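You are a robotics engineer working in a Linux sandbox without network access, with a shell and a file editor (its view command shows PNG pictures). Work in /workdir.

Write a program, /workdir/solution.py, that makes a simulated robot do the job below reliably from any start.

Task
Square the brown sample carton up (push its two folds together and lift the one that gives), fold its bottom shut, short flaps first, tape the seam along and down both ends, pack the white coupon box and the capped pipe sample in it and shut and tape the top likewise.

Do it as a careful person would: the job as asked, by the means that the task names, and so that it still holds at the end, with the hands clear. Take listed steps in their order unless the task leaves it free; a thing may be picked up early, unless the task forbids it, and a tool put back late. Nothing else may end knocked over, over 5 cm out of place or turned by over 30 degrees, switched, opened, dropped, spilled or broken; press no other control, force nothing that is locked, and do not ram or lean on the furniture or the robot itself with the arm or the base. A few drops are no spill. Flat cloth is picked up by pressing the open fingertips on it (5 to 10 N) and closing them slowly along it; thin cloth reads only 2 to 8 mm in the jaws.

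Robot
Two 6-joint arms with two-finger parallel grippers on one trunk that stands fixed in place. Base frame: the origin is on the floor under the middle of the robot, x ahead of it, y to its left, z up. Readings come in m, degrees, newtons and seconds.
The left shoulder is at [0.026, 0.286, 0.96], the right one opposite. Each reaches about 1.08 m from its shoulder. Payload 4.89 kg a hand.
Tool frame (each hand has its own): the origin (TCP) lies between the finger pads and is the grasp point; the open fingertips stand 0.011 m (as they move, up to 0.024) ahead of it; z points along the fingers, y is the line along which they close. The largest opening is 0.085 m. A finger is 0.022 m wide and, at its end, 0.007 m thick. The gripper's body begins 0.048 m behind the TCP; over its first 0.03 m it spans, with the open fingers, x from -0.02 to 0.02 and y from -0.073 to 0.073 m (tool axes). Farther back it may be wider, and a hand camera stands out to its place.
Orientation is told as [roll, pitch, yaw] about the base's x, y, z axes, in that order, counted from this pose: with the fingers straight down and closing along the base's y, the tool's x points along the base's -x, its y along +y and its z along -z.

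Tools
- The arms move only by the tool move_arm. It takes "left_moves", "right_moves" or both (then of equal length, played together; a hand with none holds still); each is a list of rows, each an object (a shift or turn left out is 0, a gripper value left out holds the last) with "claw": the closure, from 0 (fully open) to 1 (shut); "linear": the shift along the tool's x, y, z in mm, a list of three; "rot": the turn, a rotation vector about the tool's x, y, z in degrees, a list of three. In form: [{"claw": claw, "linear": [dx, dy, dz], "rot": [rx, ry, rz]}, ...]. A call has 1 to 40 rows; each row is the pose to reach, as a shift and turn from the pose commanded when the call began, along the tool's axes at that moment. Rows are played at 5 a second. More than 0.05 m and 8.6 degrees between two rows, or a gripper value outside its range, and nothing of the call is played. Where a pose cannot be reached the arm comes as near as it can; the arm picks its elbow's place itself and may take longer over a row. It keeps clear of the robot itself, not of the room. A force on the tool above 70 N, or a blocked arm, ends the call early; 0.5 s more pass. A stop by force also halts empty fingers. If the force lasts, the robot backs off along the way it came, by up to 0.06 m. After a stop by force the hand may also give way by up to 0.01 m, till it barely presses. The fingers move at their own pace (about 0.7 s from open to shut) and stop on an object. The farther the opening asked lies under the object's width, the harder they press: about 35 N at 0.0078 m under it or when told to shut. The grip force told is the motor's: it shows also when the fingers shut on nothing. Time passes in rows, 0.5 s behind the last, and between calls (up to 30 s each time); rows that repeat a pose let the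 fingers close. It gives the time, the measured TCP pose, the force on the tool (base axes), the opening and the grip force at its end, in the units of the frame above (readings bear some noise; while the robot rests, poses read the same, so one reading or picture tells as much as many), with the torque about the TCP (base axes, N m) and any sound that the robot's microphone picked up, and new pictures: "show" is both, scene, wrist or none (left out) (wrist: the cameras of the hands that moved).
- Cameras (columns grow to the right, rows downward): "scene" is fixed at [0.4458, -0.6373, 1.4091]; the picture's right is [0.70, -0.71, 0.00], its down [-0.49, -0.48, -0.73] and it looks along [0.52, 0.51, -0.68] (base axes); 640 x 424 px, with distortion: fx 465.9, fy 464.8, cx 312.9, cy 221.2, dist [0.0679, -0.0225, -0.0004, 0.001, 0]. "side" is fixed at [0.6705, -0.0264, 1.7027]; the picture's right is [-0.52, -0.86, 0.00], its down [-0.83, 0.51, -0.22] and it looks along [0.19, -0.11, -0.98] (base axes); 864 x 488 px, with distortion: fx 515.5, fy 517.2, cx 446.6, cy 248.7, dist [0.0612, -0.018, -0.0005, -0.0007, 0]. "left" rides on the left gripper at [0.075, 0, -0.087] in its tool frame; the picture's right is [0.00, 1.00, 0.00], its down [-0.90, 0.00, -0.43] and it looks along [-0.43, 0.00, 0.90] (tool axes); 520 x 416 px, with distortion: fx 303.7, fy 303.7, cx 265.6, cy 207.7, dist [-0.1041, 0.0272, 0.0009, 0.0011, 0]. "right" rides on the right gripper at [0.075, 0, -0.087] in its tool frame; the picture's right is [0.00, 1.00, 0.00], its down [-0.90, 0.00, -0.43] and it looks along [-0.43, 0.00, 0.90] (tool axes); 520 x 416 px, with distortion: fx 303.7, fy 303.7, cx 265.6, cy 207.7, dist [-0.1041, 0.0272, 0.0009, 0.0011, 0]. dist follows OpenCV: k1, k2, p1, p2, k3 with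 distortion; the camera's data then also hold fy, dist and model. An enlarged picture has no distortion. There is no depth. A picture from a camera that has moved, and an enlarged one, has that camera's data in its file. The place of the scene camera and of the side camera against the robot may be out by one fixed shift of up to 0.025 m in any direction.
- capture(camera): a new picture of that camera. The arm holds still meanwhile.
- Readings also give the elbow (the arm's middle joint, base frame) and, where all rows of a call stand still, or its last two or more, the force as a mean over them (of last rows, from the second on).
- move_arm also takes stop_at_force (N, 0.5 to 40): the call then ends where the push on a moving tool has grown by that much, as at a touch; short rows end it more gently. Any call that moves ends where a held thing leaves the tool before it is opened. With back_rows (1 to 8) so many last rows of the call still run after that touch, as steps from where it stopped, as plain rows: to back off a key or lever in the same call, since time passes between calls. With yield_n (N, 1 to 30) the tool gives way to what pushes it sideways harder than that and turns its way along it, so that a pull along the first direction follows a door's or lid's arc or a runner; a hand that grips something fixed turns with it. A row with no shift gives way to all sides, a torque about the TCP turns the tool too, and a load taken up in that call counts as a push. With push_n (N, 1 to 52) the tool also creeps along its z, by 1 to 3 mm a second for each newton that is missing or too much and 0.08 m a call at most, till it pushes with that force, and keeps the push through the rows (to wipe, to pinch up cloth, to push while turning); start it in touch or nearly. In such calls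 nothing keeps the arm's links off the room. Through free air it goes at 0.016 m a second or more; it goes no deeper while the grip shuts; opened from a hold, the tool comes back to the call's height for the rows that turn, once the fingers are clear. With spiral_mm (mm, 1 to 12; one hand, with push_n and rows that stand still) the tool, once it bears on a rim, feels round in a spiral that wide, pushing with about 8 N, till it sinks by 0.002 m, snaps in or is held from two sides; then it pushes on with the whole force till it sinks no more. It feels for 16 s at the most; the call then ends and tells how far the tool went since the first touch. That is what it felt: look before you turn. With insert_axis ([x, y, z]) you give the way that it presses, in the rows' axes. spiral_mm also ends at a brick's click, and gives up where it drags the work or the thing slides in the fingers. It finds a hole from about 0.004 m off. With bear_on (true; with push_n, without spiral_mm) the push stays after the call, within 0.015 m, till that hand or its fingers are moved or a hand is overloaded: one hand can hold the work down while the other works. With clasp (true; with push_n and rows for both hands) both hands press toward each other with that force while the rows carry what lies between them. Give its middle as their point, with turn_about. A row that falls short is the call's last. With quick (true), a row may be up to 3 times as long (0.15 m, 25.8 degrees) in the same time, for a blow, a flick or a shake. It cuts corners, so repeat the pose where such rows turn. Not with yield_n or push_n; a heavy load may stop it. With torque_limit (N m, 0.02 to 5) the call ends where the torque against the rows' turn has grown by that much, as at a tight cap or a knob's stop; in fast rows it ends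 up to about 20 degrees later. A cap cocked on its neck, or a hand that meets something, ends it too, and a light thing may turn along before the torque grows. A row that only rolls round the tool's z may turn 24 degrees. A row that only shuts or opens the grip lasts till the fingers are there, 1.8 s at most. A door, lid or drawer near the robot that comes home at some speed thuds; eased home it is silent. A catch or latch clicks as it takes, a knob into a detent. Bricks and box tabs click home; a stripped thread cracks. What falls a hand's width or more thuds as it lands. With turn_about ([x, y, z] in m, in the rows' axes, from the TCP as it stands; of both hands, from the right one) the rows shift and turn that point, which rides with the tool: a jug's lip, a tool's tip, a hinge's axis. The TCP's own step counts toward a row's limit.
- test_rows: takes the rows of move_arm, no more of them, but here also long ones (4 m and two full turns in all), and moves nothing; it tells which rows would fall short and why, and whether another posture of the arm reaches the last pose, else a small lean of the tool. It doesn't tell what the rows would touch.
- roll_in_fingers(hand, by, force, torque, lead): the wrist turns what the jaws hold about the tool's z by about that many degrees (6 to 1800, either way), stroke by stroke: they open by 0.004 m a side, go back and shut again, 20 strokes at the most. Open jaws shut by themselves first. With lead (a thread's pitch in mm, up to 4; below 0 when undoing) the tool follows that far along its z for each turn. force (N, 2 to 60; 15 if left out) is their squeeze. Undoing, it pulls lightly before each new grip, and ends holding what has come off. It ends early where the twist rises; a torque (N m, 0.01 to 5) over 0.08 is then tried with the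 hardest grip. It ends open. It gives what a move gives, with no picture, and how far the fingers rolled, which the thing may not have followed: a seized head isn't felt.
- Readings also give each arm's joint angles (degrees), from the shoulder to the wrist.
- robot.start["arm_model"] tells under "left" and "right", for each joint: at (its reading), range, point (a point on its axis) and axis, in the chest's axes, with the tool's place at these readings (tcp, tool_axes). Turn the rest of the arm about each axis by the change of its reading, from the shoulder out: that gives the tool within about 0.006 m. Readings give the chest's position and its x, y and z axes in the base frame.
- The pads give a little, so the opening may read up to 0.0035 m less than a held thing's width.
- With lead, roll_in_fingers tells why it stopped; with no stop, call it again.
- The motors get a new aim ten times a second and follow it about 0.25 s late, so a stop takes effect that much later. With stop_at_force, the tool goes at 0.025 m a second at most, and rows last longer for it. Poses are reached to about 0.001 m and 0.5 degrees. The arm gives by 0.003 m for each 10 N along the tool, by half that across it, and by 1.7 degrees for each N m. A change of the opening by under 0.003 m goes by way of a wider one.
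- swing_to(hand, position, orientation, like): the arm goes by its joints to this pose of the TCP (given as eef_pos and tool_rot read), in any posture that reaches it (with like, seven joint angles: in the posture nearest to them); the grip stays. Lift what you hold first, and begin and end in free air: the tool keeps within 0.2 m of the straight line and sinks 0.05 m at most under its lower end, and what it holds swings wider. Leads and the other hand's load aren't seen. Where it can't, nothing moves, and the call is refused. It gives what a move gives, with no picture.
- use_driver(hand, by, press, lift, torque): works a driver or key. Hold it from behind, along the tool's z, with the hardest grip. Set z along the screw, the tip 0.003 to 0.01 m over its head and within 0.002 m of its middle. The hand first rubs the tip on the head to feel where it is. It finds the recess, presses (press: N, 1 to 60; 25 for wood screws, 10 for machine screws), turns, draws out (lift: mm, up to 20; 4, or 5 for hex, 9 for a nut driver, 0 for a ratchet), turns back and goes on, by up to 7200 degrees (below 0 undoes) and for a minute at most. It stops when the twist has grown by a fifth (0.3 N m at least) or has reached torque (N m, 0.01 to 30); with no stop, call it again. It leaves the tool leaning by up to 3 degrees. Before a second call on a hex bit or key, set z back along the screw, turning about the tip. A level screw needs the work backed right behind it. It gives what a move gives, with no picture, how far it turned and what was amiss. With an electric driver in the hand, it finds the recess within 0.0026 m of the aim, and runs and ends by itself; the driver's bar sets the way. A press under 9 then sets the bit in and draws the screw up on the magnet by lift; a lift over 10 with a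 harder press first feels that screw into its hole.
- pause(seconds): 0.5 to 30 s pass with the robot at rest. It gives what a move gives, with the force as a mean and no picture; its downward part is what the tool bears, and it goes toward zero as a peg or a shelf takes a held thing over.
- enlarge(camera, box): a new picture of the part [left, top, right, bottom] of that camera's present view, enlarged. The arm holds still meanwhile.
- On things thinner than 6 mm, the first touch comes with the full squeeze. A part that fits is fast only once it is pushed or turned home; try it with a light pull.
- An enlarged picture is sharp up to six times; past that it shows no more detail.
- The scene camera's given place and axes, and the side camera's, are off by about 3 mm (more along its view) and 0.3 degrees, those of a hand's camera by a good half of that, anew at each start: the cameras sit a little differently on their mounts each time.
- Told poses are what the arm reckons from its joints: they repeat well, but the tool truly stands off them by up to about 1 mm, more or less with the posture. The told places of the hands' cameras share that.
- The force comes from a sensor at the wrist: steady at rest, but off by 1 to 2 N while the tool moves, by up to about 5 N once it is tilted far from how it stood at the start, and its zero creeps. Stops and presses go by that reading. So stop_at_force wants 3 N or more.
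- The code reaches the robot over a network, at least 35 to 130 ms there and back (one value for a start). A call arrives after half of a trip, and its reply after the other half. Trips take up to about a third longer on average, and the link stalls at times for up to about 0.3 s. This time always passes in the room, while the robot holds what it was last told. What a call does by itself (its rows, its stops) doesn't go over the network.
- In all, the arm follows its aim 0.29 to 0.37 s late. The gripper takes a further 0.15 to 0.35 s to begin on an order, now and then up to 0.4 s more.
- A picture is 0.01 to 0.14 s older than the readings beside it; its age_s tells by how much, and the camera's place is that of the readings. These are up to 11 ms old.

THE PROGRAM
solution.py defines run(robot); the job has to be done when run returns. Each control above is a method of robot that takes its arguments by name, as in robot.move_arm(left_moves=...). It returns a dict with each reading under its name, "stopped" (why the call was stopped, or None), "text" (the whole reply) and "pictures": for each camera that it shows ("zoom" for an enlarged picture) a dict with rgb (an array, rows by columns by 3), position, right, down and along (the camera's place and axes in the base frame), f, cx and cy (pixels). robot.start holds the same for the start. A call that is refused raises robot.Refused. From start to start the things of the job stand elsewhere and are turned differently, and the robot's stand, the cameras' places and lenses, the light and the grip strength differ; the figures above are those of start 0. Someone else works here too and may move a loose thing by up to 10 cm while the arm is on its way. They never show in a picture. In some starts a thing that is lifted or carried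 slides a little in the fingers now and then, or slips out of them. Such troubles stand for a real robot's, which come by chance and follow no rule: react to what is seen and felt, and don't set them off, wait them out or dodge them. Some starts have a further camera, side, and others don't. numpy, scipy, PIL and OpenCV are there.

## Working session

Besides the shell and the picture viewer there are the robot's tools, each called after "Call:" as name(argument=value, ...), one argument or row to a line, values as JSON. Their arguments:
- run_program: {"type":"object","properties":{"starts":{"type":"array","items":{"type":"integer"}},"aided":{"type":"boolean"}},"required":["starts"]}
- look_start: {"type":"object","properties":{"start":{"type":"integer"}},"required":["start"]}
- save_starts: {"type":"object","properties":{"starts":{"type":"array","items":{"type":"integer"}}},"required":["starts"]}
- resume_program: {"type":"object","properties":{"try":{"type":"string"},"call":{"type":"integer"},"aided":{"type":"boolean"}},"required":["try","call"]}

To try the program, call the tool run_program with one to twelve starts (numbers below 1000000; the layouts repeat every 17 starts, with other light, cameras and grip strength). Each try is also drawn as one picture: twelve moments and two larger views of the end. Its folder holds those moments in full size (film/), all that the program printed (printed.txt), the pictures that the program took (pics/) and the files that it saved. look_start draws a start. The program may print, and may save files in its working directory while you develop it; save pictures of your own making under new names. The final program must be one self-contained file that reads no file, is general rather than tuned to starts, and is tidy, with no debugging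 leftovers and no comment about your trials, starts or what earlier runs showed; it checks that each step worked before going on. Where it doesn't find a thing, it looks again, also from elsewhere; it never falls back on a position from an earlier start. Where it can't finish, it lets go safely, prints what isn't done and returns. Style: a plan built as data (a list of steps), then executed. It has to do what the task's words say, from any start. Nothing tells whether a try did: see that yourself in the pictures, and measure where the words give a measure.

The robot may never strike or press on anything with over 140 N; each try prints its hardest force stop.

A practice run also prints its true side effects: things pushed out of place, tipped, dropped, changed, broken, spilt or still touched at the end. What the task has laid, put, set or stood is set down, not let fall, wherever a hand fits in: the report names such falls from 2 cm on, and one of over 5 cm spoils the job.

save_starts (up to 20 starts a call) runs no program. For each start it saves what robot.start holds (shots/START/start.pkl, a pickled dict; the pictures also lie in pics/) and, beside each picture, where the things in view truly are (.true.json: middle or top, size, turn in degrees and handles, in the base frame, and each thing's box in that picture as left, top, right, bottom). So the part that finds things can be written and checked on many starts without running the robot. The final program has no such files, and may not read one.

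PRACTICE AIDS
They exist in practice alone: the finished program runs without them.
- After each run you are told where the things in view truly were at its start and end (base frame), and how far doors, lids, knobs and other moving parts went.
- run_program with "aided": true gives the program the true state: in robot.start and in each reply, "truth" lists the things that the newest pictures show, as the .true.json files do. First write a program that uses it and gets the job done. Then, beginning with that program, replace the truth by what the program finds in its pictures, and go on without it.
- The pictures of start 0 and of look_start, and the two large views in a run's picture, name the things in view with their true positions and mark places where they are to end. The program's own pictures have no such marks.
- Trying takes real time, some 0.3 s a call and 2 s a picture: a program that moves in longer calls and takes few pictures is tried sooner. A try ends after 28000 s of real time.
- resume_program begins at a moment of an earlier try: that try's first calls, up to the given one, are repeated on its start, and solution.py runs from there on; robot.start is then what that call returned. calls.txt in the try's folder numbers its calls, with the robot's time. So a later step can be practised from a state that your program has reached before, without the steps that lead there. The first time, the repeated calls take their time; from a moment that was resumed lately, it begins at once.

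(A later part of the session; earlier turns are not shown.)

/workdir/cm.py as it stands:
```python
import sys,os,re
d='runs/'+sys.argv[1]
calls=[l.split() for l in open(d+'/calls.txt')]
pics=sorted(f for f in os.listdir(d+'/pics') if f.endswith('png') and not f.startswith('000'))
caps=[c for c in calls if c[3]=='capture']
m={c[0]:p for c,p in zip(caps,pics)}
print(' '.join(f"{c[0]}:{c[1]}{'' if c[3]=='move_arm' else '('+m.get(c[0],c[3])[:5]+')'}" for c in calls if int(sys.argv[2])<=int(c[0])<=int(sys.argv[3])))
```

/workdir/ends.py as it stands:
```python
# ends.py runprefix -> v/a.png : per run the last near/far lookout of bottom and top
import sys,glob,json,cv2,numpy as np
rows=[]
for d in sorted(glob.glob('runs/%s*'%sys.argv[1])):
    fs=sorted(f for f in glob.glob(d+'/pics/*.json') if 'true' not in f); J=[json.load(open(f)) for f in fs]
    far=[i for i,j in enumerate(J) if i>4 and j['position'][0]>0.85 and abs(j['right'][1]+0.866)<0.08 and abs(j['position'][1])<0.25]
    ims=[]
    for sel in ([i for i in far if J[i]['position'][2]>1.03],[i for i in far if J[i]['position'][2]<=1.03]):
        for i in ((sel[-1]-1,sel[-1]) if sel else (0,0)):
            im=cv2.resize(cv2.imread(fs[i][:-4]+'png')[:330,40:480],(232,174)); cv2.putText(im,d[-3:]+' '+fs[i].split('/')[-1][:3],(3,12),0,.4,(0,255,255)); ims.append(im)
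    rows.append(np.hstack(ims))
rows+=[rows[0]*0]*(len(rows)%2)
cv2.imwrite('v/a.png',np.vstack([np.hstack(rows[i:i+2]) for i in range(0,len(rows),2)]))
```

Call:
run_program(
  starts=[148,149,150,151,152,153,154,155,156,157,158,159],
)

```text
start 148: the program ran to its end; ended at 929 s after 416 calls; force stops 0; side effects: none; picture: runs/067_start148/film.png
truly, at the start (base frame, m): brown sample carton middle [0.809, -0.096, 0.742], turned -108.0 degrees; white coupon box middle [0.85, 0.141, 0.756], turned -101.0 degrees; brown sample carton inside top [0.767, -0.082, 0.818], turned -108.0 degrees; capped pipe sample middle [0.734, 0.128, 0.762], turned -92.0 degrees; brown sample carton back bottom flap middle [0.679, -0.211, 0.751], turned to 0.0 degrees (shut 90.0, open 0.0); brown sample carton back wall middle [0.763, -0.238, 0.751], turned to 178.0 degrees (shut 90.0, open 0.0); brown sample carton back top flap middle [0.848, -0.266, 0.751], turned to 0.0 degrees (shut 90.0, open 0.0); brown sample carton front bottom flap middle [0.725, -0.068, 0.742], turned to 0.0 degrees (shut 90.0, open 0.0); brown sample carton left bottom flap middle [0.739, -0.036, 0.748], turned to 0.0 degrees (shut 90.0, open 0.0); brown sample carton left wall middle [0.82, -0.062, 0.748], turned to 2.0 degrees (shut 90.0, open 0.0); brown sample carton front top flap middle [0.894, -0.123, 0.742], turned to 0.0 degrees (shut 90.0, open 0.0); red tape gun middle [0.821, -0.478, 0.769], turned -1.0 degrees; brown sample carton left top flap middle [0.901, -0.088, 0.748], turned to 0.0 degrees (shut 90.0, open 0.0)
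truly, at the end (base frame, m): brown sample carton middle [0.722, 0.024, 0.792], turned 1.0 degrees; white coupon box middle [0.729, -0.089, 0.763], turned -177.0 degrees; brown sample carton inside top [0.724, -0.053, 0.748], turned 1.0 degrees; capped pipe sample middle [0.727, -0.011, 0.765], turned 108.0 degrees; brown sample carton back top flap middle [0.73, -0.091, 0.843], turned to 90.1 degrees (shut 90.0, open 0.0); brown sample carton front top flap middle [0.723, -0.014, 0.843], turned to 90.4 degrees (shut 90.0, open 0.0); brown sample carton left top flap middle [0.653, -0.053, 0.838], turned to 91.5 degrees (shut 90.0, open 0.0); brown sample carton back wall middle [0.731, -0.129, 0.792], turned to 91.8 degrees (shut 90.0, open 0.0); brown sample carton right top flap middle [0.8, -0.052, 0.838], turned to 91.6 degrees (shut 90.0, open 0.0); brown sample carton left wall middle [0.615, -0.056, 0.792], turned to 88.2 degrees (shut 90.0, open 0.0)
truly, parts that move: brown sample carton back bottom flap turns from 90 (shut) to 0 (open) degrees: 0 at the start, 0 to 90.4 on the way, 90 at the end; brown sample carton back wall turns from 90 (shut) to 0 (open) degrees: 178 at the start, 45 to 178 on the way, 91.8 at the end; brown sample carton back top flap turns from 90 (shut) to 0 (open) degrees: 0 at the start, -0.2 to 90.4 on the way, 90.1 at the end; brown sample carton front bottom flap turns from 90 (shut) to 0 (open) degrees: 0 at the start, -0.7 to 90.4 on the way, 90 at the end; brown sample carton left bottom flap turns from 90 (shut) to 0 (open) degrees: 0 at the start, -2.5 to 169.1 on the way, 89.7 at the end; brown sample carton left wall turns from 90 (shut) to 0 (open) degrees: 2 at the start, 2 to 135 on the way, 88.2 at the end; brown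 sample carton front top flap turns from 90 (shut) to 0 (open) degrees: 0 at the start, -0.1 to 90.4 on the way, 90.4 at the end; brown sample carton left top flap turns from 90 (shut) to 0 (open) degrees: 0 at the start, 0 to 168.1 on the way, 91.5 at the end
The carton is packed, shut and taped.

start 149: the program ran to its end; ended at 969 s after 419 calls; force stops 0; side effects: none; picture: runs/067_start149/film.png
truly, at the start (base frame, m): brown sample carton middle [0.8, -0.063, 0.742], turned -61.0 degrees; white coupon box middle [0.753, 0.143, 0.756], turned -20.0 degrees; brown sample carton inside top [0.761, -0.084, 0.818], turned -61.0 degrees; capped pipe sample middle [0.769, 0.312, 0.762], turned -158.0 degrees; brown sample carton left bottom flap middle [0.709, -0.073, 0.748], turned to 0.0 degrees (shut 90.0, open 0.0); brown sample carton front bottom flap middle [0.723, -0.106, 0.742], turned to 0.0 degrees (shut 90.0, open 0.0); brown sample carton back bottom flap middle [0.795, -0.237, 0.751], turned to 0.0 degrees (shut 90.0, open 0.0); brown sample carton left wall middle [0.783, -0.032, 0.748], turned to 2.0 degrees (shut 90.0, open 0.0); brown sample carton right bottom flap middle [0.816, -0.266, 0.744], turned to -0.0 degrees (shut 90.0, open 0.0); brown sample carton back wall middle [0.873, -0.194, 0.751], turned to 178.0 degrees (shut 90.0, open 0.0); brown sample carton left top flap middle [0.858, 0.009, 0.748], turned to 0.0 degrees (shut 90.0, open 0.0); brown sample carton front top flap middle [0.878, -0.02, 0.742], turned to 0.0 degrees (shut 90.0, open 0.0)
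truly, at the end (base frame, m): brown sample carton middle [0.724, 0.026, 0.792], turned 1.0 degrees; white coupon box middle [0.735, -0.086, 0.763], turned -178.0 degrees; brown sample carton inside top [0.726, -0.05, 0.748], turned 1.0 degrees; capped pipe sample middle [0.729, -0.009, 0.765], turned 36.0 degrees; brown sample carton front top flap middle [0.725, -0.012, 0.843], turned to 90.4 degrees (shut 90.0, open 0.0); brown sample carton back top flap middle [0.732, -0.089, 0.843], turned to 90.1 degrees (shut 90.0, open 0.0); brown sample carton left top flap middle [0.655, -0.051, 0.838], turned to 92.2 degrees (shut 90.0, open 0.0); brown sample carton back wall middle [0.733, -0.127, 0.792], turned to 92.3 degrees (shut 90.0, open 0.0); brown sample carton right top flap middle [0.802, -0.05, 0.838], turned to 92.2 degrees (shut 90.0, open 0.0); brown sample carton left wall middle [0.617, -0.053, 0.792], turned to 87.7 degrees (shut 90.0, open 0.0)
truly, parts that move: brown sample carton left bottom flap turns from 90 (shut) to 0 (open) degrees: 0 at the start, -2.4 to 167.5 on the way, 89.7 at the end; brown sample carton front bottom flap turns from 90 (shut) to 0 (open) degrees: 0 at the start, -0.1 to 90.4 on the way, 90 at the end; brown sample carton back bottom flap turns from 90 (shut) to 0 (open) degrees: 0 at the start, 0 to 90.4 on the way, 90 at the end; brown sample carton left wall turns from 90 (shut) to 0 (open) degrees: 2 at the start, 2 to 135 on the way, 87.7 at the end; brown sample carton right bottom flap turns from 90 (shut) to 0 (open) degrees: -0 at the start, -0.7 to 171.9 on the way, 89.7 at the end; brown sample carton back wall turns from 90 (shut) to 0 (open) degrees: 178 at the start, 45 to 178 on the way, 92.3 at the end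; brown sample carton left top flap turns from 90 (shut) to 0 (open) degrees: 0 at the start, 0 to 169.9 on the way, 92.2 at the end; brown sample carton front top flap turns from 90 (shut) to 0 (open) degrees: 0 at the start, -0.2 to 90.4 on the way, 90.4 at the end
The carton is packed, shut and taped.

start 150: the program ran to its end; ended at 1030 s after 461 calls; force stops 0; side effects: none; picture: runs/067_start150/film.png
truly, at the start (base frame, m): brown sample carton middle [0.815, 0.071, 0.742], turned -84.0 degrees; white coupon box middle [0.946, 0.244, 0.756], turned 60.0 degrees; brown sample carton inside top [0.771, 0.067, 0.818], turned -84.0 degrees; capped pipe sample middle [0.801, 0.246, 0.762], turned 120.0 degrees; brown sample carton back bottom flap middle [0.741, -0.087, 0.751], turned to 0.0 degrees (shut 90.0, open 0.0); brown sample carton back wall middle [0.83, -0.078, 0.751], turned to 178.0 degrees (shut 90.0, open 0.0); red tape gun middle [0.824, -0.308, 0.769], turned 11.0 degrees; brown sample carton front bottom flap middle [0.727, 0.063, 0.742], turned to 0.0 degrees (shut 90.0, open 0.0); brown sample carton left bottom flap middle [0.727, 0.098, 0.748], turned to 0.0 degrees (shut 90.0, open 0.0); brown sample carton back top flap middle [0.918, -0.069, 0.751], turned to 0.0 degrees (shut 90.0, open 0.0); brown sample carton left wall middle [0.812, 0.106, 0.748], turned to 2.0 degrees (shut 90.0, open 0.0)
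truly, at the end (base frame, m): brown sample carton middle [0.726, 0.034, 0.792], turned 1.0 degrees; white coupon box middle [0.733, -0.085, 0.763], turned -178.0 degrees; brown sample carton inside top [0.727, -0.043, 0.748], turned 1.0 degrees; capped pipe sample middle [0.729, -0.009, 0.765], turned -37.0 degrees; brown sample carton back top flap middle [0.733, -0.082, 0.843], turned to 90.1 degrees (shut 90.0, open 0.0); brown sample carton left top flap middle [0.656, -0.043, 0.837], turned to 92.9 degrees (shut 90.0, open 0.0); brown sample carton front top flap middle [0.726, -0.005, 0.843], turned to 90.4 degrees (shut 90.0, open 0.0); brown sample carton right top flap middle [0.803, -0.043, 0.838], turned to 91.7 degrees (shut 90.0, open 0.0); brown sample carton left wall middle [0.618, -0.045, 0.792], turned to 87.8 degrees (shut 90.0, open 0.0); brown sample carton back wall middle [0.734, -0.12, 0.792], turned to 92.2 degrees (shut 90.0, open 0.0); brown sample carton left bottom flap middle [0.656, -0.043, 0.745], turned to 89.7 degrees (shut 90.0, open 0.0); brown sample carton right wall middle [0.842, -0.041, 0.792], turned to 87.8 degrees (shut 90.0, open 0.0); brown sample carton back bottom flap middle [0.733, -0.082, 0.742], turned to 90.0 degrees (shut 90.0, open 0.0); brown sample carton front bottom flap middle [0.726, -0.005, 0.742], turned to 90.0 degrees (shut 90.0, open 0.0)
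truly, parts that move: brown sample carton back bottom flap turns from 90 (shut) to 0 (open) degrees: 0 at the start, 0 to 90.4 on the way, 90 at the end; brown sample carton back wall turns from 90 (shut) to 0 (open) degrees: 178 at the start, 45 to 178 on the way, 92.2 at the end; brown sample carton front bottom flap turns from 90 (shut) to 0 (open) degrees: 0 at the start, 0 to 90.4 on the way, 90 at the end; brown sample carton left bottom flap turns from 90 (shut) to 0 (open) degrees: 0 at the start, -2.6 to 169.4 on the way, 89.7 at the end; brown sample carton back top flap turns from 90 (shut) to 0 (open) degrees: 0 at the start, 0 to 90.4 on the way, 90.1 at the end; brown sample carton left wall turns from 90 (shut) to 0 (open) degrees: 2 at the start, 2 to 135 on the way, 87.8 at the end; brown sample carton left top flap turns from 90 (shut) to 0 (open) degrees: 0 at the start, 0 to 171.5 on the way, 92.9 at the end; brown sample carton front top flap turns from 90 (shut) to 0 (open) degrees: 0 at the start, -0.5 to 90.4 on the way, 90.4 at the end
Trouble at 'pack the coupon box': a move ended early: stopped in row 15 (left hand): the held thing left the tool; the commanded pose is now the measured one
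Trouble at 'pack the coupon box': the coupon box does not show in the carton
The carton is packed, shut and taped.

start 151: the program ran to its end; ended at 972 s after 410 calls; force stops 0; side effects: none; picture: runs/067_start151/film.png
truly, at the start (base frame, m): brown sample carton middle [0.767, -0.012, 0.742], turned -89.0 degrees; white coupon box middle [0.801, 0.162, 0.756], turned 93.0 degrees; brown sample carton inside top [0.723, -0.013, 0.818], turned -89.0 degrees; capped pipe sample middle [0.658, 0.127, 0.762], turned -108.0 degrees; brown sample carton back bottom flap middle [0.68, -0.163, 0.751], turned to 0.0 degrees (shut 90.0, open 0.0); brown sample carton back wall middle [0.769, -0.162, 0.751], turned to 178.0 degrees (shut 90.0, open 0.0); brown sample carton front bottom flap middle [0.678, -0.013, 0.742], turned to 0.0 degrees (shut 90.0, open 0.0); brown sample carton left bottom flap middle [0.682, 0.022, 0.748], turned to 0.0 degrees (shut 90.0, open 0.0); brown sample carton left wall middle [0.767, 0.023, 0.748], turned to 2.0 degrees (shut 90.0, open 0.0); brown sample carton left top flap middle [0.852, 0.024, 0.748], turned to 0.0 degrees (shut 90.0, open 0.0)
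truly, at the end (base frame, m): brown sample carton middle [0.722, 0.029, 0.792], turned 2.0 degrees; white coupon box middle [0.731, -0.085, 0.763], turned 3.0 degrees; brown sample carton inside top [0.724, -0.048, 0.748], turned 2.0 degrees; capped pipe sample middle [0.727, -0.005, 0.765], turned 93.0 degrees; brown sample carton front top flap middle [0.723, -0.009, 0.843], turned to 90.5 degrees (shut 90.0, open 0.0); brown sample carton back top flap middle [0.73, -0.086, 0.843], turned to 90.2 degrees (shut 90.0, open 0.0); brown sample carton left top flap middle [0.653, -0.049, 0.837], turned to 93.2 degrees (shut 90.0, open 0.0); brown sample carton back wall middle [0.731, -0.125, 0.792], turned to 91.7 degrees (shut 90.0, open 0.0); brown sample carton right top flap middle [0.8, -0.047, 0.838], turned to 92.3 degrees (shut 90.0, open 0.0); brown sample carton left wall middle [0.615, -0.051, 0.792], turned to 88.3 degrees (shut 90.0, open 0.0)
truly, parts that move: brown sample carton back bottom flap turns from 90 (shut) to 0 (open) degrees: 0 at the start, 0 to 90.4 on the way, 90 at the end; brown sample carton back wall turns from 90 (shut) to 0 (open) degrees: 178 at the start, 45 to 178 on the way, 91.7 at the end; brown sample carton front bottom flap turns from 90 (shut) to 0 (open) degrees: 0 at the start, -0.3 to 90.4 on the way, 90 at the end; brown sample carton left bottom flap turns from 90 (shut) to 0 (open) degrees: 0 at the start, -2.4 to 169.8 on the way, 89.7 at the end; brown sample carton left wall turns from 90 (shut) to 0 (open) degrees: 2 at the start, 2 to 135 on the way, 88.3 at the end; brown sample carton left top flap turns from 90 (shut) to 0 (open) degrees: 0 at the start, 0 to 170.8 on the way, 93.2 at the end; brown sample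 carton right bottom flap turns from 90 (shut) to 0 (open) degrees: -0 at the start, -0.9 to 169.8 on the way, 89.7 at the end; brown sample carton front top flap turns from 90 (shut) to 0 (open) degrees: 0 at the start, -0.3 to 90.5 on the way, 90.5 at the end
The carton is packed, shut and taped.

start 152: the program ran to its end; ended at 922 s after 390 calls; force stops 0; side effects: none; picture: runs/067_start152/film.png
truly, at the start (base frame, m): brown sample carton middle [0.762, 0.065, 0.742], turned -68.0 degrees; white coupon box middle [0.812, 0.238, 0.756], turned 10.0 degrees; brown sample carton inside top [0.721, 0.049, 0.818], turned -68.0 degrees; capped pipe sample middle [0.707, 0.239, 0.762], turned -34.0 degrees; brown sample carton back bottom flap middle [0.735, -0.107, 0.751], turned to 0.0 degrees (shut 90.0, open 0.0); brown sample carton right bottom flap middle [0.752, -0.138, 0.744], turned to -0.0 degrees (shut 90.0, open 0.0); brown sample carton front bottom flap middle [0.68, 0.032, 0.742], turned to 0.0 degrees (shut 90.0, open 0.0); brown sample carton left bottom flap middle [0.67, 0.067, 0.748], turned to 0.0 degrees (shut 90.0, open 0.0); brown sample carton left wall middle [0.749, 0.098, 0.748], turned to 2.0 degrees (shut 90.0, open 0.0); brown sample carton left top flap middle [0.828, 0.129, 0.748], turned to 0.0 degrees (shut 90.0, open 0.0); brown sample carton back wall middle [0.818, -0.074, 0.751], turned to 178.0 degrees (shut 90.0, open 0.0); brown sample carton right wall middle [0.831, -0.107, 0.744], turned to 2.0 degrees (shut 90.0, open 0.0); brown sample carton front top flap middle [0.845, 0.098, 0.742], turned to 0.0 degrees (shut 90.0, open 0.0)
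truly, at the end (base frame, m): brown sample carton middle [0.724, 0.025, 0.792], turned 1.0 degrees; white coupon box middle [0.73, -0.086, 0.763], turned -179.0 degrees; brown sample carton inside top [0.725, -0.052, 0.748], turned 1.0 degrees; capped pipe sample middle [0.729, -0.014, 0.765], turned 153.0 degrees; brown sample carton back top flap middle [0.732, -0.09, 0.843], turned to 90.1 degrees (shut 90.0, open 0.0); brown sample carton left top flap middle [0.654, -0.052, 0.838], turned to 92.0 degrees (shut 90.0, open 0.0); brown sample carton front top flap middle [0.725, -0.013, 0.843], turned to 90.4 degrees (shut 90.0, open 0.0); brown sample carton back wall middle [0.732, -0.129, 0.792], turned to 92.3 degrees (shut 90.0, open 0.0); brown sample carton right top flap middle [0.802, -0.052, 0.838], turned to 91.8 degrees (shut 90.0, open 0.0); brown sample carton left wall middle [0.616, -0.054, 0.792], turned to 87.7 degrees (shut 90.0, open 0.0)
truly, parts that move: brown sample carton back bottom flap turns from 90 (shut) to 0 (open) degrees: 0 at the start, 0 to 90.4 on the way, 90 at the end; brown sample carton right bottom flap turns from 90 (shut) to 0 (open) degrees: -0 at the start, -0.7 to 166.4 on the way, 89.7 at the end; brown sample carton front bottom flap turns from 90 (shut) to 0 (open) degrees: 0 at the start, -0.6 to 90.4 on the way, 90 at the end; brown sample carton left bottom flap turns from 90 (shut) to 0 (open) degrees: 0 at the start, -3.2 to 171.4 on the way, 89.7 at the end; brown sample carton left wall turns from 90 (shut) to 0 (open) degrees: 2 at the start, 2 to 135 on the way, 87.7 at the end; brown sample carton left top flap turns from 90 (shut) to 0 (open) degrees: 0 at the start, 0 to 168.8 on the way, 92 at the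 end; brown sample carton back wall turns from 90 (shut) to 0 (open) degrees: 178 at the start, 45 to 178 on the way, 92.3 at the end; brown sample carton right wall turns from 90 (shut) to 0 (open) degrees: 2 at the start, 2 to 135 on the way, 87.7 at the end
The carton is packed, shut and taped.

start 153: the program ran to its end; ended at 1014 s after 437 calls; force stops 0; side effects: none; picture: runs/067_start153/film.png
truly, at the start (base frame, m): brown sample carton middle [0.806, -0.149, 0.742], turned -80.0 degrees; white coupon box middle [0.887, 0.082, 0.756], turned -154.0 degrees; brown sample carton inside top [0.763, -0.156, 0.818], turned -80.0 degrees; capped pipe sample middle [0.86, 0.173, 0.762], turned 8.0 degrees; brown sample carton back bottom flap middle [0.744, -0.311, 0.751], turned to 0.0 degrees (shut 90.0, open 0.0); brown sample carton right bottom flap middle [0.754, -0.345, 0.744], turned to -0.0 degrees (shut 90.0, open 0.0); brown sample carton right wall middle [0.838, -0.331, 0.744], turned to 2.0 degrees (shut 90.0, open 0.0); brown sample carton back wall middle [0.832, -0.296, 0.751], turned to 178.0 degrees (shut 90.0, open 0.0); red tape gun middle [0.875, -0.54, 0.769], turned -5.0 degrees; brown sample carton front bottom flap middle [0.719, -0.163, 0.742], turned to 0.0 degrees (shut 90.0, open 0.0); brown sample carton right top flap middle [0.921, -0.317, 0.744], turned to -0.0 degrees (shut 90.0, open 0.0); brown sample carton back top flap middle [0.919, -0.281, 0.751], turned to 0.0 degrees (shut 90.0, open 0.0); brown sample carton left bottom flap middle [0.717, -0.128, 0.748], turned to 0.0 degrees (shut 90.0, open 0.0); brown sample carton left wall middle [0.801, -0.114, 0.748], turned to 2.0 degrees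 (shut 90.0, open 0.0); brown sample carton left top flap middle [0.884, -0.1, 0.748], turned to 0.0 degrees (shut 90.0, open 0.0)
truly, at the end (base frame, m): brown sample carton middle [0.723, 0.025, 0.792], turned 1.0 degrees; white coupon box middle [0.723, -0.083, 0.763], turned 1.0 degrees; brown sample carton inside top [0.725, -0.051, 0.748], turned 1.0 degrees; capped pipe sample middle [0.723, -0.002, 0.765], turned -140.0 degrees; brown sample carton front top flap middle [0.724, -0.013, 0.843], turned to 90.5 degrees (shut 90.0, open 0.0); brown sample carton back top flap middle [0.729, -0.09, 0.843], turned to 90.2 degrees (shut 90.0, open 0.0); brown sample carton left top flap middle [0.653, -0.052, 0.837], turned to 93.1 degrees (shut 90.0, open 0.0); brown sample carton back wall middle [0.73, -0.128, 0.792], turned to 91.5 degrees (shut 90.0, open 0.0); brown sample carton right top flap middle [0.8, -0.051, 0.837], turned to 92.6 degrees (shut 90.0, open 0.0); brown sample carton left wall middle [0.615, -0.053, 0.792], turned to 88.5 degrees (shut 90.0, open 0.0)
truly, parts that move: brown sample carton back bottom flap turns from 90 (shut) to 0 (open) degrees: 0 at the start, 0 to 90.4 on the way, 90 at the end; brown sample carton right bottom flap turns from 90 (shut) to 0 (open) degrees: -0 at the start, -0.4 to 169.5 on the way, 89.7 at the end; brown sample carton right wall turns from 90 (shut) to 0 (open) degrees: 2 at the start, 2 to 135 on the way, 88.5 at the end; brown sample carton back wall turns from 90 (shut) to 0 (open) degrees: 178 at the start, 45 to 178 on the way, 91.5 at the end; brown sample carton front bottom flap turns from 90 (shut) to 0 (open) degrees: 0 at the start, -0.8 to 90.5 on the way, 90 at the end; brown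 sample carton right top flap turns from 90 (shut) to 0 (open) degrees: -0 at the start, -0.2 to 170.2 on the way, 92.6 at the end; brown sample carton back top flap turns from 90 (shut) to 0 (open) degrees: 0 at the start, -0.1 to 90.5 on the way, 90.2 at the end; brown sample carton left bottom flap turns from 90 (shut) to 0 (open) degrees: 0 at the start, -2.7 to 168.1 on the way, 89.7 at the end
Trouble at 'tape the top': a move ended early: stopped in row 12 (right hand): the held thing left the tool; the commanded pose is now the measured one
Trouble at 'tape the top': the carton does not have the shape that it should
The carton is packed, shut and taped.

start 154: the program ran to its end; ended at 938 s after 404 calls; force stops 0; side effects: none; picture: runs/067_start154/film.png
truly, at the start (base frame, m): brown sample carton middle [0.797, -0.136, 0.742], turned -76.0 degrees; white coupon box middle [0.664, 0.089, 0.756], turned -53.0 degrees; brown sample carton inside top [0.753, -0.147, 0.818], turned -76.0 degrees; capped pipe sample middle [0.792, 0.222, 0.762], turned -123.0 degrees; brown sample carton back bottom flap middle [0.748, -0.303, 0.751], turned to 0.0 degrees (shut 90.0, open 0.0); brown sample carton right bottom flap middle [0.76, -0.336, 0.744], turned to -0.0 degrees (shut 90.0, open 0.0); brown sample carton front bottom flap middle [0.711, -0.158, 0.742], turned to 0.0 degrees (shut 90.0, open 0.0); brown sample carton left bottom flap middle [0.706, -0.123, 0.748], turned to 0.0 degrees (shut 90.0, open 0.0); brown sample carton back wall middle [0.834, -0.281, 0.751], turned to 178.0 degrees (shut 90.0, open 0.0); brown sample carton right wall middle [0.843, -0.315, 0.744], turned to 2.0 degrees (shut 90.0, open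 0.0); brown sample carton left wall middle [0.788, -0.102, 0.748], turned to 2.0 degrees (shut 90.0, open 0.0); brown sample carton back top flap middle [0.92, -0.259, 0.751], turned to 0.0 degrees (shut 90.0, open 0.0); brown sample carton right top flap middle [0.925, -0.294, 0.744], turned to -0.0 degrees (shut 90.0, open 0.0); brown sample carton front top flap middle [0.883, -0.114, 0.742], turned to 0.0 degrees (shut 90.0, open 0.0); brown sample carton left top flap middle [0.87, -0.081, 0.748], turned to 0.0 degrees (shut 90.0, open 0.0)
truly, at the end (base frame, m): brown sample carton middle [0.723, 0.024, 0.792], turned 1.0 degrees; white coupon box middle [0.727, -0.089, 0.763], turned -178.0 degrees; brown sample carton inside top [0.725, -0.053, 0.748], turned 1.0 degrees; capped pipe sample middle [0.726, -0.012, 0.765], turned 70.0 degrees; brown sample carton back top flap middle [0.732, -0.092, 0.843], turned to 90.1 degrees (shut 90.0, open 0.0); brown sample carton front top flap middle [0.724, -0.015, 0.843], turned to 90.4 degrees (shut 90.0, open 0.0); brown sample carton left top flap middle [0.654, -0.053, 0.838], turned to 91.0 degrees (shut 90.0, open 0.0); brown sample carton back wall middle [0.733, -0.13, 0.792], turned to 92.3 degrees (shut 90.0, open 0.0); brown sample carton right top flap middle [0.802, -0.053, 0.838], turned to 91.9 degrees (shut 90.0, open 0.0); brown sample carton left wall middle [0.616, -0.056, 0.792], turned to 87.7 degrees (shut 90.0, open 0.0)
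truly, parts that move: brown sample carton back bottom flap turns from 90 (shut) to 0 (open) degrees: 0 at the start, 0 to 90.4 on the way, 90 at the end; brown sample carton right bottom flap turns from 90 (shut) to 0 (open) degrees: -0 at the start, -0.2 to 169.5 on the way, 89.7 at the end; brown sample carton front bottom flap turns from 90 (shut) to 0 (open) degrees: 0 at the start, -0.5 to 90.4 on the way, 90 at the end; brown sample carton left bottom flap turns from 90 (shut) to 0 (open) degrees: 0 at the start, -2.7 to 169.8 on the way, 89.7 at the end; brown sample carton back wall turns from 90 (shut) to 0 (open) degrees: 178 at the start, 45 to 178 on the way, 92.3 at the end; brown sample carton right wall turns from 90 (shut) to 0 (open) degrees: 2 at the start, 2 to 135 on the way, 87.7 at the end; brown sample carton left wall turns from 90 (shut) to 0 (open) degrees: 2 at the start, 2 to 135 on the way, 87.7 at the end; brown sample carton back top flap turns from 90 (shut) to 0 (open) degrees: 0 at the start, 0 to 90.4 on the way, 90.1 at the end
The carton is packed, shut and taped.

start 155: the program ran to its end; ended at 925 s after 401 calls; force stops 0; side effects: none; picture: runs/067_start155/film.png
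truly, at the start (base frame, m): white coupon box middle [0.809, 0.193, 0.756], turned -103.0 degrees; brown sample carton inside top [0.737, 0.011, 0.818], turned -99.0 degrees; capped pipe sample middle [0.73, 0.247, 0.762], turned 161.0 degrees; brown sample carton back bottom flap middle [0.669, -0.13, 0.751], turned to 0.0 degrees (shut 90.0, open 0.0); brown sample carton right bottom flap middle [0.667, -0.165, 0.744], turned to -0.0 degrees (shut 90.0, open 0.0); brown sample carton back wall middle [0.757, -0.144, 0.751], turned to 178.0 degrees (shut 90.0, open 0.0); brown sample carton right wall middle [0.751, -0.179, 0.744], turned to 2.0 degrees (shut 90.0, open 0.0); brown sample carton front bottom flap middle [0.693, 0.018, 0.742], turned to 0.0 degrees (shut 90.0, open 0.0); brown sample carton back top flap middle [0.845, -0.158, 0.751], turned to 0.0 degrees (shut 90.0, open 0.0); brown sample carton right top flap middle [0.835, -0.192, 0.744], turned to -0.0 degrees (shut 90.0, open 0.0); brown sample carton left bottom flap middle [0.703, 0.052, 0.748], turned to 0.0 degrees (shut 90.0, open 0.0); brown sample carton left wall middle [0.786, 0.039, 0.748], turned to 2.0 degrees (shut 90.0, open 0.0); brown sample carton front top flap middle [0.869, -0.01, 0.742], turned to 0.0 degrees (shut 90.0, open 0.0); brown sample carton left top flap middle [0.87, 0.025, 0.748], turned to 0.0 degrees (shut 90.0, open 0.0); red tape gun middle [0.834, -0.436, 0.769], turned 10.0 degrees
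truly, at the end (base frame, m): brown sample carton middle [0.719, 0.027, 0.792], turned 2.0 degrees; white coupon box middle [0.729, -0.087, 0.763], turned -178.0 degrees; brown sample carton inside top [0.722, -0.05, 0.748], turned 2.0 degrees; capped pipe sample middle [0.728, -0.011, 0.765], turned -9.0 degrees; brown sample carton front top flap middle [0.72, -0.012, 0.843], turned to 90.4 degrees (shut 90.0, open 0.0); brown sample carton back top flap middle [0.729, -0.089, 0.843], turned to 90.0 degrees (shut 90.0, open 0.0); brown sample carton left top flap middle [0.651, -0.051, 0.838], turned to 91.1 degrees (shut 90.0, open 0.0); brown sample carton back wall middle [0.73, -0.127, 0.792], turned to 92.3 degrees (shut 90.0, open 0.0); brown sample carton right top flap middle [0.798, -0.049, 0.837], turned to 93.3 degrees (shut 90.0, open 0.0); brown sample carton left wall middle [0.613, -0.054, 0.792], turned to 87.7 degrees (shut 90.0, open 0.0)
truly, parts that move: brown sample carton back bottom flap turns from 90 (shut) to 0 (open) degrees: 0 at the start, 0 to 90.4 on the way, 90 at the end; brown sample carton right bottom flap turns from 90 (shut) to 0 (open) degrees: -0 at the start, -1.4 to 172 on the way, 89.7 at the end; brown sample carton back wall turns from 90 (shut) to 0 (open) degrees: 178 at the start, 45 to 178 on the way, 92.3 at the end; brown sample carton right wall turns from 90 (shut) to 0 (open) degrees: 2 at the start, 2 to 135 on the way, 87.7 at the end; brown sample carton front bottom flap turns from 90 (shut) to 0 (open) degrees: 0 at the start, -0.5 to 90.4 on the way, 90 at the end; brown sample carton back top flap turns from 90 (shut) to 0 (open) degrees: 0 at the start, -0.2 to 90.4 on the way, 90 at the end; brown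 sample carton right top flap turns from 90 (shut) to 0 (open) degrees: -0 at the start, -0.1 to 171.7 on the way, 93.3 at the end; brown sample carton left bottom flap turns from 90 (shut) to 0 (open) degrees: 0 at the start, -3 to 167.3 on the way, 89.7 at the end
The carton is packed, shut and taped.

start 156: the program ran to its end; ended at 1011 s after 437 calls; force stops 0; side effects: none; picture: runs/067_start156/film.png
truly, at the start (base frame, m): brown sample carton middle [0.701, -0.291, 0.742], turned -73.0 degrees; white coupon box middle [0.844, -0.059, 0.756], turned 67.0 degrees; brown sample carton inside top [0.658, -0.304, 0.818], turned -73.0 degrees; capped pipe sample middle [0.651, -0.096, 0.762], turned -170.0 degrees; brown sample carton back bottom flap middle [0.66, -0.461, 0.751], turned to 0.0 degrees (shut 90.0, open 0.0); brown sample carton back wall middle [0.745, -0.434, 0.751], turned to 178.0 degrees (shut 90.0, open 0.0); brown sample carton front bottom flap middle [0.616, -0.317, 0.742], turned to 0.0 degrees (shut 90.0, open 0.0); red tape gun middle [0.817, -0.669, 0.769], turned 16.0 degrees; brown sample carton left bottom flap middle [0.609, -0.283, 0.748], turned to 0.0 degrees (shut 90.0, open 0.0); brown sample carton back top flap middle [0.83, -0.408, 0.751], turned to 0.0 degrees (shut 90.0, open 0.0); brown sample carton left wall middle [0.69, -0.258, 0.748], turned to 2.0 degrees (shut 90.0, open 0.0); brown sample carton front top flap middle [0.785, -0.265, 0.742], turned to 0.0 degrees (shut 90.0, open 0.0); brown sample carton left top flap middle [0.771, -0.233, 0.748], turned to 0.0 degrees (shut 90.0, open 0.0)
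truly, at the end (base frame, m): brown sample carton middle [0.721, 0.025, 0.792], turned 2.0 degrees; white coupon box middle [0.728, -0.09, 0.763], turned -177.0 degrees; brown sample carton inside top [0.723, -0.051, 0.748], turned 2.0 degrees; capped pipe sample middle [0.728, -0.014, 0.765], turned 37.0 degrees; brown sample carton front top flap middle [0.722, -0.013, 0.843], turned to 90.4 degrees (shut 90.0, open 0.0); brown sample carton back top flap middle [0.731, -0.09, 0.843], turned to 90.1 degrees (shut 90.0, open 0.0); brown sample carton left top flap middle [0.653, -0.053, 0.839], turned to 90.9 degrees (shut 90.0, open 0.0); brown sample carton back wall middle [0.732, -0.128, 0.792], turned to 92.3 degrees (shut 90.0, open 0.0); brown sample carton right top flap middle [0.8, -0.05, 0.837], turned to 92.8 degrees (shut 90.0, open 0.0); brown sample carton left wall middle [0.615, -0.055, 0.792], turned to 87.7 degrees (shut 90.0, open 0.0)
truly, parts that move: brown sample carton back bottom flap turns from 90 (shut) to 0 (open) degrees: 0 at the start, 0 to 90.4 on the way, 90 at the end; brown sample carton back wall turns from 90 (shut) to 0 (open) degrees: 178 at the start, 45 to 178 on the way, 92.3 at the end; brown sample carton front bottom flap turns from 90 (shut) to 0 (open) degrees: 0 at the start, -0.3 to 90.4 on the way, 90 at the end; brown sample carton left bottom flap turns from 90 (shut) to 0 (open) degrees: 0 at the start, -3 to 170.4 on the way, 89.7 at the end; brown sample carton back top flap turns from 90 (shut) to 0 (open) degrees: 0 at the start, 0 to 90.4 on the way, 90.1 at the end; brown sample carton left wall turns from 90 (shut) to 0 (open) degrees: 2 at the start, 2 to 135 on the way, 87.7 at the end; brown sample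 carton front top flap turns from 90 (shut) to 0 (open) degrees: 0 at the start, -0.3 to 90.4 on the way, 90.4 at the end; brown sample carton left top flap turns from 90 (shut) to 0 (open) degrees: 0 at the start, 0 to 165.2 on the way, 90.9 at the end
Trouble at 'slide the flat carton between the hands': the flat carton is not on the work spot
The carton is packed, shut and taped.

start 157: the program ran to its end; ended at 897 s after 407 calls; force stops 0; side effects: none; picture: runs/067_start157/film.png
truly, at the start (base frame, m): brown sample carton middle [0.857, -0.057, 0.742], turned -83.0 degrees; white coupon box middle [0.998, 0.248, 0.756], turned -28.0 degrees; brown sample carton inside top [0.813, -0.062, 0.818], turned -83.0 degrees; capped pipe sample middle [0.815, 0.23, 0.762], turned -21.0 degrees; brown sample carton back bottom flap middle [0.787, -0.216, 0.751], turned to 0.0 degrees (shut 90.0, open 0.0); brown sample carton left bottom flap middle [0.768, -0.032, 0.748], turned to 0.0 degrees (shut 90.0, open 0.0); brown sample carton right bottom flap middle [0.795, -0.25, 0.744], turned to -0.0 degrees (shut 90.0, open 0.0); brown sample carton front bottom flap middle [0.769, -0.067, 0.742], turned to 0.0 degrees (shut 90.0, open 0.0); brown sample carton left wall middle [0.853, -0.022, 0.748], turned to 2.0 degrees (shut 90.0, open 0.0)
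truly, at the end (base frame, m): brown sample carton middle [0.723, 0.026, 0.792], turned 1.0 degrees; white coupon box middle [0.725, -0.091, 0.763], turned -178.0 degrees; brown sample carton inside top [0.724, -0.051, 0.748], turned 1.0 degrees; capped pipe sample middle [0.724, -0.015, 0.765], turned 170.0 degrees; brown sample carton back top flap middle [0.729, -0.09, 0.843], turned to 90.2 degrees (shut 90.0, open 0.0); brown sample carton front top flap middle [0.723, -0.013, 0.843], turned to 90.5 degrees (shut 90.0, open 0.0); brown sample carton left top flap middle [0.653, -0.052, 0.837], turned to 93.5 degrees (shut 90.0, open 0.0); brown sample carton back wall middle [0.73, -0.128, 0.792], turned to 91.8 degrees (shut 90.0, open 0.0); brown sample carton right top flap middle [0.8, -0.051, 0.838], turned to 91.6 degrees (shut 90.0, open 0.0); brown sample carton left wall middle [0.615, -0.054, 0.792], turned to 88.2 degrees (shut 90.0, open 0.0)
truly, parts that move: brown sample carton back bottom flap turns from 90 (shut) to 0 (open) degrees: 0 at the start, 0 to 90.4 on the way, 90 at the end; brown sample carton left bottom flap turns from 90 (shut) to 0 (open) degrees: 0 at the start, -2.8 to 169.6 on the way, 89.7 at the end; brown sample carton right bottom flap turns from 90 (shut) to 0 (open) degrees: -0 at the start, -1 to 168.8 on the way, 89.7 at the end; brown sample carton front bottom flap turns from 90 (shut) to 0 (open) degrees: 0 at the start, -0.5 to 90.4 on the way, 90 at the end; brown sample carton left wall turns from 90 (shut) to 0 (open) degrees: 2 at the start, 2 to 135 on the way, 88.2 at the end; brown sample carton left top flap turns from 90 (shut) to 0 (open) degrees: 0 at the start, 0 to 172 on the way, 93.5 at the end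; brown sample carton front top flap turns from 90 (shut) to 0 (open) degrees: 0 at the start, -0.2 to 90.5 on the way, 90.5 at the end; brown sample carton back wall turns from 90 (shut) to 0 (open) degrees: 178 at the start, 45 to 178 on the way, 91.8 at the end
The carton is packed, shut and taped.

start 158: the program ran to its end; ended at 1008 s after 440 calls; force stops 0; side effects: none; picture: runs/067_start158/film.png
truly, at the start (base frame, m): brown sample carton middle [0.765, -0.081, 0.742], turned -55.0 degrees; white coupon box middle [0.888, 0.122, 0.756], turned -102.0 degrees; brown sample carton inside top [0.729, -0.106, 0.818], turned -55.0 degrees; capped pipe sample middle [0.744, 0.186, 0.762], turned -25.0 degrees; brown sample carton back bottom flap middle [0.777, -0.255, 0.751], turned to 0.0 degrees (shut 90.0, open 0.0); red tape gun middle [0.876, -0.468, 0.769], turned 26.0 degrees; brown sample carton front bottom flap middle [0.692, -0.131, 0.742], turned to 0.0 degrees (shut 90.0, open 0.0); brown sample carton back wall middle [0.851, -0.204, 0.751], turned to 178.0 degrees (shut 90.0, open 0.0); brown sample carton left bottom flap middle [0.676, -0.1, 0.748], turned to 0.0 degrees (shut 90.0, open 0.0); brown sample carton left wall middle [0.745, -0.052, 0.748], turned to 2.0 degrees (shut 90.0, open 0.0); brown sample carton left top flap middle [0.815, -0.004, 0.748], turned to 0.0 degrees (shut 90.0, open 0.0)
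truly, at the end (base frame, m): brown sample carton middle [0.723, 0.028, 0.792], turned 1.0 degrees; white coupon box middle [0.725, -0.085, 0.763], turned -178.0 degrees; brown sample carton inside top [0.724, -0.048, 0.748], turned 1.0 degrees; capped pipe sample middle [0.724, -0.01, 0.765], turned 169.0 degrees; brown sample carton front top flap middle [0.723, -0.01, 0.843], turned to 90.4 degrees (shut 90.0, open 0.0); brown sample carton back top flap middle [0.73, -0.087, 0.843], turned to 90.1 degrees (shut 90.0, open 0.0); brown sample carton left top flap middle [0.653, -0.048, 0.837], turned to 92.6 degrees (shut 90.0, open 0.0); brown sample carton back wall middle [0.73, -0.125, 0.792], turned to 92.3 degrees (shut 90.0, open 0.0); brown sample carton right top flap middle [0.8, -0.049, 0.838], turned to 92.0 degrees (shut 90.0, open 0.0); brown sample carton left wall middle [0.615, -0.05, 0.792], turned to 87.7 degrees (shut 90.0, open 0.0)
truly, parts that move: brown sample carton back bottom flap turns from 90 (shut) to 0 (open) degrees: 0 at the start, 0 to 90.4 on the way, 90 at the end; brown sample carton front bottom flap turns from 90 (shut) to 0 (open) degrees: 0 at the start, -0.1 to 90.4 on the way, 90 at the end; brown sample carton back wall turns from 90 (shut) to 0 (open) degrees: 178 at the start, 45 to 178 on the way, 92.3 at the end; brown sample carton left bottom flap turns from 90 (shut) to 0 (open) degrees: 0 at the start, -1.9 to 170.5 on the way, 89.7 at the end; brown sample carton left wall turns from 90 (shut) to 0 (open) degrees: 2 at the start, 2 to 135 on the way, 87.7 at the end; brown sample carton left top flap turns from 90 (shut) to 0 (open) degrees: 0 at the start, 0 to 171.1 on the way, 92.6 at the end; brown sample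 carton right bottom flap turns from 90 (shut) to 0 (open) degrees: -0 at the start, -0.4 to 168.7 on the way, 89.7 at the end; brown sample carton front top flap turns from 90 (shut) to 0 (open) degrees: 0 at the start, 0 to 90.4 on the way, 90.4 at the end
Trouble at 'pack the coupon box': the left fingers shut to 0.0000 m, not to 0.0500 m
Trouble at 'pack the coupon box': the coupon box does not show in the carton
The carton is packed, shut and taped.

start 159: the program ran to its end; ended at 924 s after 406 calls; force stops 0; side effects: none; picture: runs/067_start159/film.png
truly, at the start (base frame, m): white coupon box middle [0.94, 0.062, 0.756], turned -16.0 degrees; brown sample carton inside top [0.767, -0.114, 0.818], turned -117.0 degrees; capped pipe sample middle [0.783, 0.182, 0.762], turned -20.0 degrees; brown sample carton right bottom flap middle [0.647, -0.261, 0.744], turned to -0.0 degrees (shut 90.0, open 0.0); brown sample carton back bottom flap middle [0.659, -0.228, 0.751], turned to 0.0 degrees (shut 90.0, open 0.0); brown sample carton right wall middle [0.723, -0.299, 0.744], turned to 2.0 degrees (shut 90.0, open 0.0); brown sample carton back wall middle [0.739, -0.268, 0.751], turned to 178.0 degrees (shut 90.0, open 0.0); brown sample carton right top flap middle [0.798, -0.337, 0.744], turned to -0.0 degrees (shut 90.0, open 0.0); brown sample carton front bottom flap middle [0.727, -0.094, 0.742], turned to 0.0 degrees (shut 90.0, open 0.0); brown sample carton back top flap middle [0.818, -0.308, 0.751], turned to 0.0 degrees (shut 90.0, open 0.0); brown sample carton left bottom flap middle [0.746, -0.064, 0.748], turned to 0.0 degrees (shut 90.0, open 0.0); brown sample carton left wall middle [0.822, -0.103,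 0.748], turned to 2.0 degrees (shut 90.0, open 0.0); brown sample carton front top flap middle [0.886, -0.174, 0.742], turned to 0.0 degrees (shut 90.0, open 0.0); brown sample carton left top flap middle [0.898, -0.141, 0.748], turned to 0.0 degrees (shut 90.0, open 0.0)
truly, at the end (base frame, m): brown sample carton middle [0.726, 0.024, 0.792], turned 2.0 degrees; white coupon box middle [0.731, -0.09, 0.763], turned -179.0 degrees; brown sample carton inside top [0.729, -0.053, 0.748], turned 2.0 degrees; capped pipe sample middle [0.73, -0.016, 0.765], turned 171.0 degrees; brown sample carton back top flap middle [0.733, -0.092, 0.843], turned to 90.1 degrees (shut 90.0, open 0.0); brown sample carton front top flap middle [0.728, -0.014, 0.843], turned to 90.4 degrees (shut 90.0, open 0.0); brown sample carton left top flap middle [0.657, -0.055, 0.838], turned to 92.4 degrees (shut 90.0, open 0.0); brown sample carton back wall middle [0.735, -0.13, 0.792], turned to 91.2 degrees (shut 90.0, open 0.0); brown sample carton right top flap middle [0.804, -0.051, 0.838], turned to 91.5 degrees (shut 90.0, open 0.0); brown sample carton left wall middle [0.619, -0.057, 0.792], turned to 88.8 degrees (shut 90.0, open 0.0)
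truly, parts that move: brown sample carton right bottom flap turns from 90 (shut) to 0 (open) degrees: -0 at the start, -0.7 to 169.3 on the way, 89.7 at the end; brown sample carton back bottom flap turns from 90 (shut) to 0 (open) degrees: 0 at the start, 0 to 90.4 on the way, 90 at the end; brown sample carton right wall turns from 90 (shut) to 0 (open) degrees: 2 at the start, 2 to 135 on the way, 88.8 at the end; brown sample carton back wall turns from 90 (shut) to 0 (open) degrees: 178 at the start, 45 to 178 on the way, 91.2 at the end; brown sample carton right top flap turns from 90 (shut) to 0 (open) degrees: -0 at the start, -0 to 167.7 on the way, 91.5 at the end; brown sample carton front bottom flap turns from 90 (shut) to 0 (open) degrees: 0 at the start, -0.6 to 90.5 on the way, 90 at the end; brown sample carton back top flap turns from 90 (shut) to 0 (open) degrees: 0 at the start, 0 to 90.4 on the way, 90.1 at the end; brown sample carton left bottom flap turns from 90 (shut) to 0 (open) degrees: 0 at the start, -2.1 to 169.9 on the way, 89.7 at the end
The carton is packed, shut and taped.
```

```bash
cd /workdir; python3 ends.py 067; python3 cm.py 067_start156 30 75 | tr ' ' '\n' | grep "(" | tr '\n' ' '
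```

```text
35:47.6(043_l) 36:49.5(test_) 38:53.3(047_l) 39:54.9(test_) 47:72.7(059_l) 50:78.6(063_l) 51:79.6(064_l) 54:84.2(068_l) 55:85.5(069_l) 58:90.5(073_l) 59:91.7(074_r) 66:110.9(083_l) 67:112.1(084_r) 70:116.0(088_l) 71:117.1(089_r) 
```

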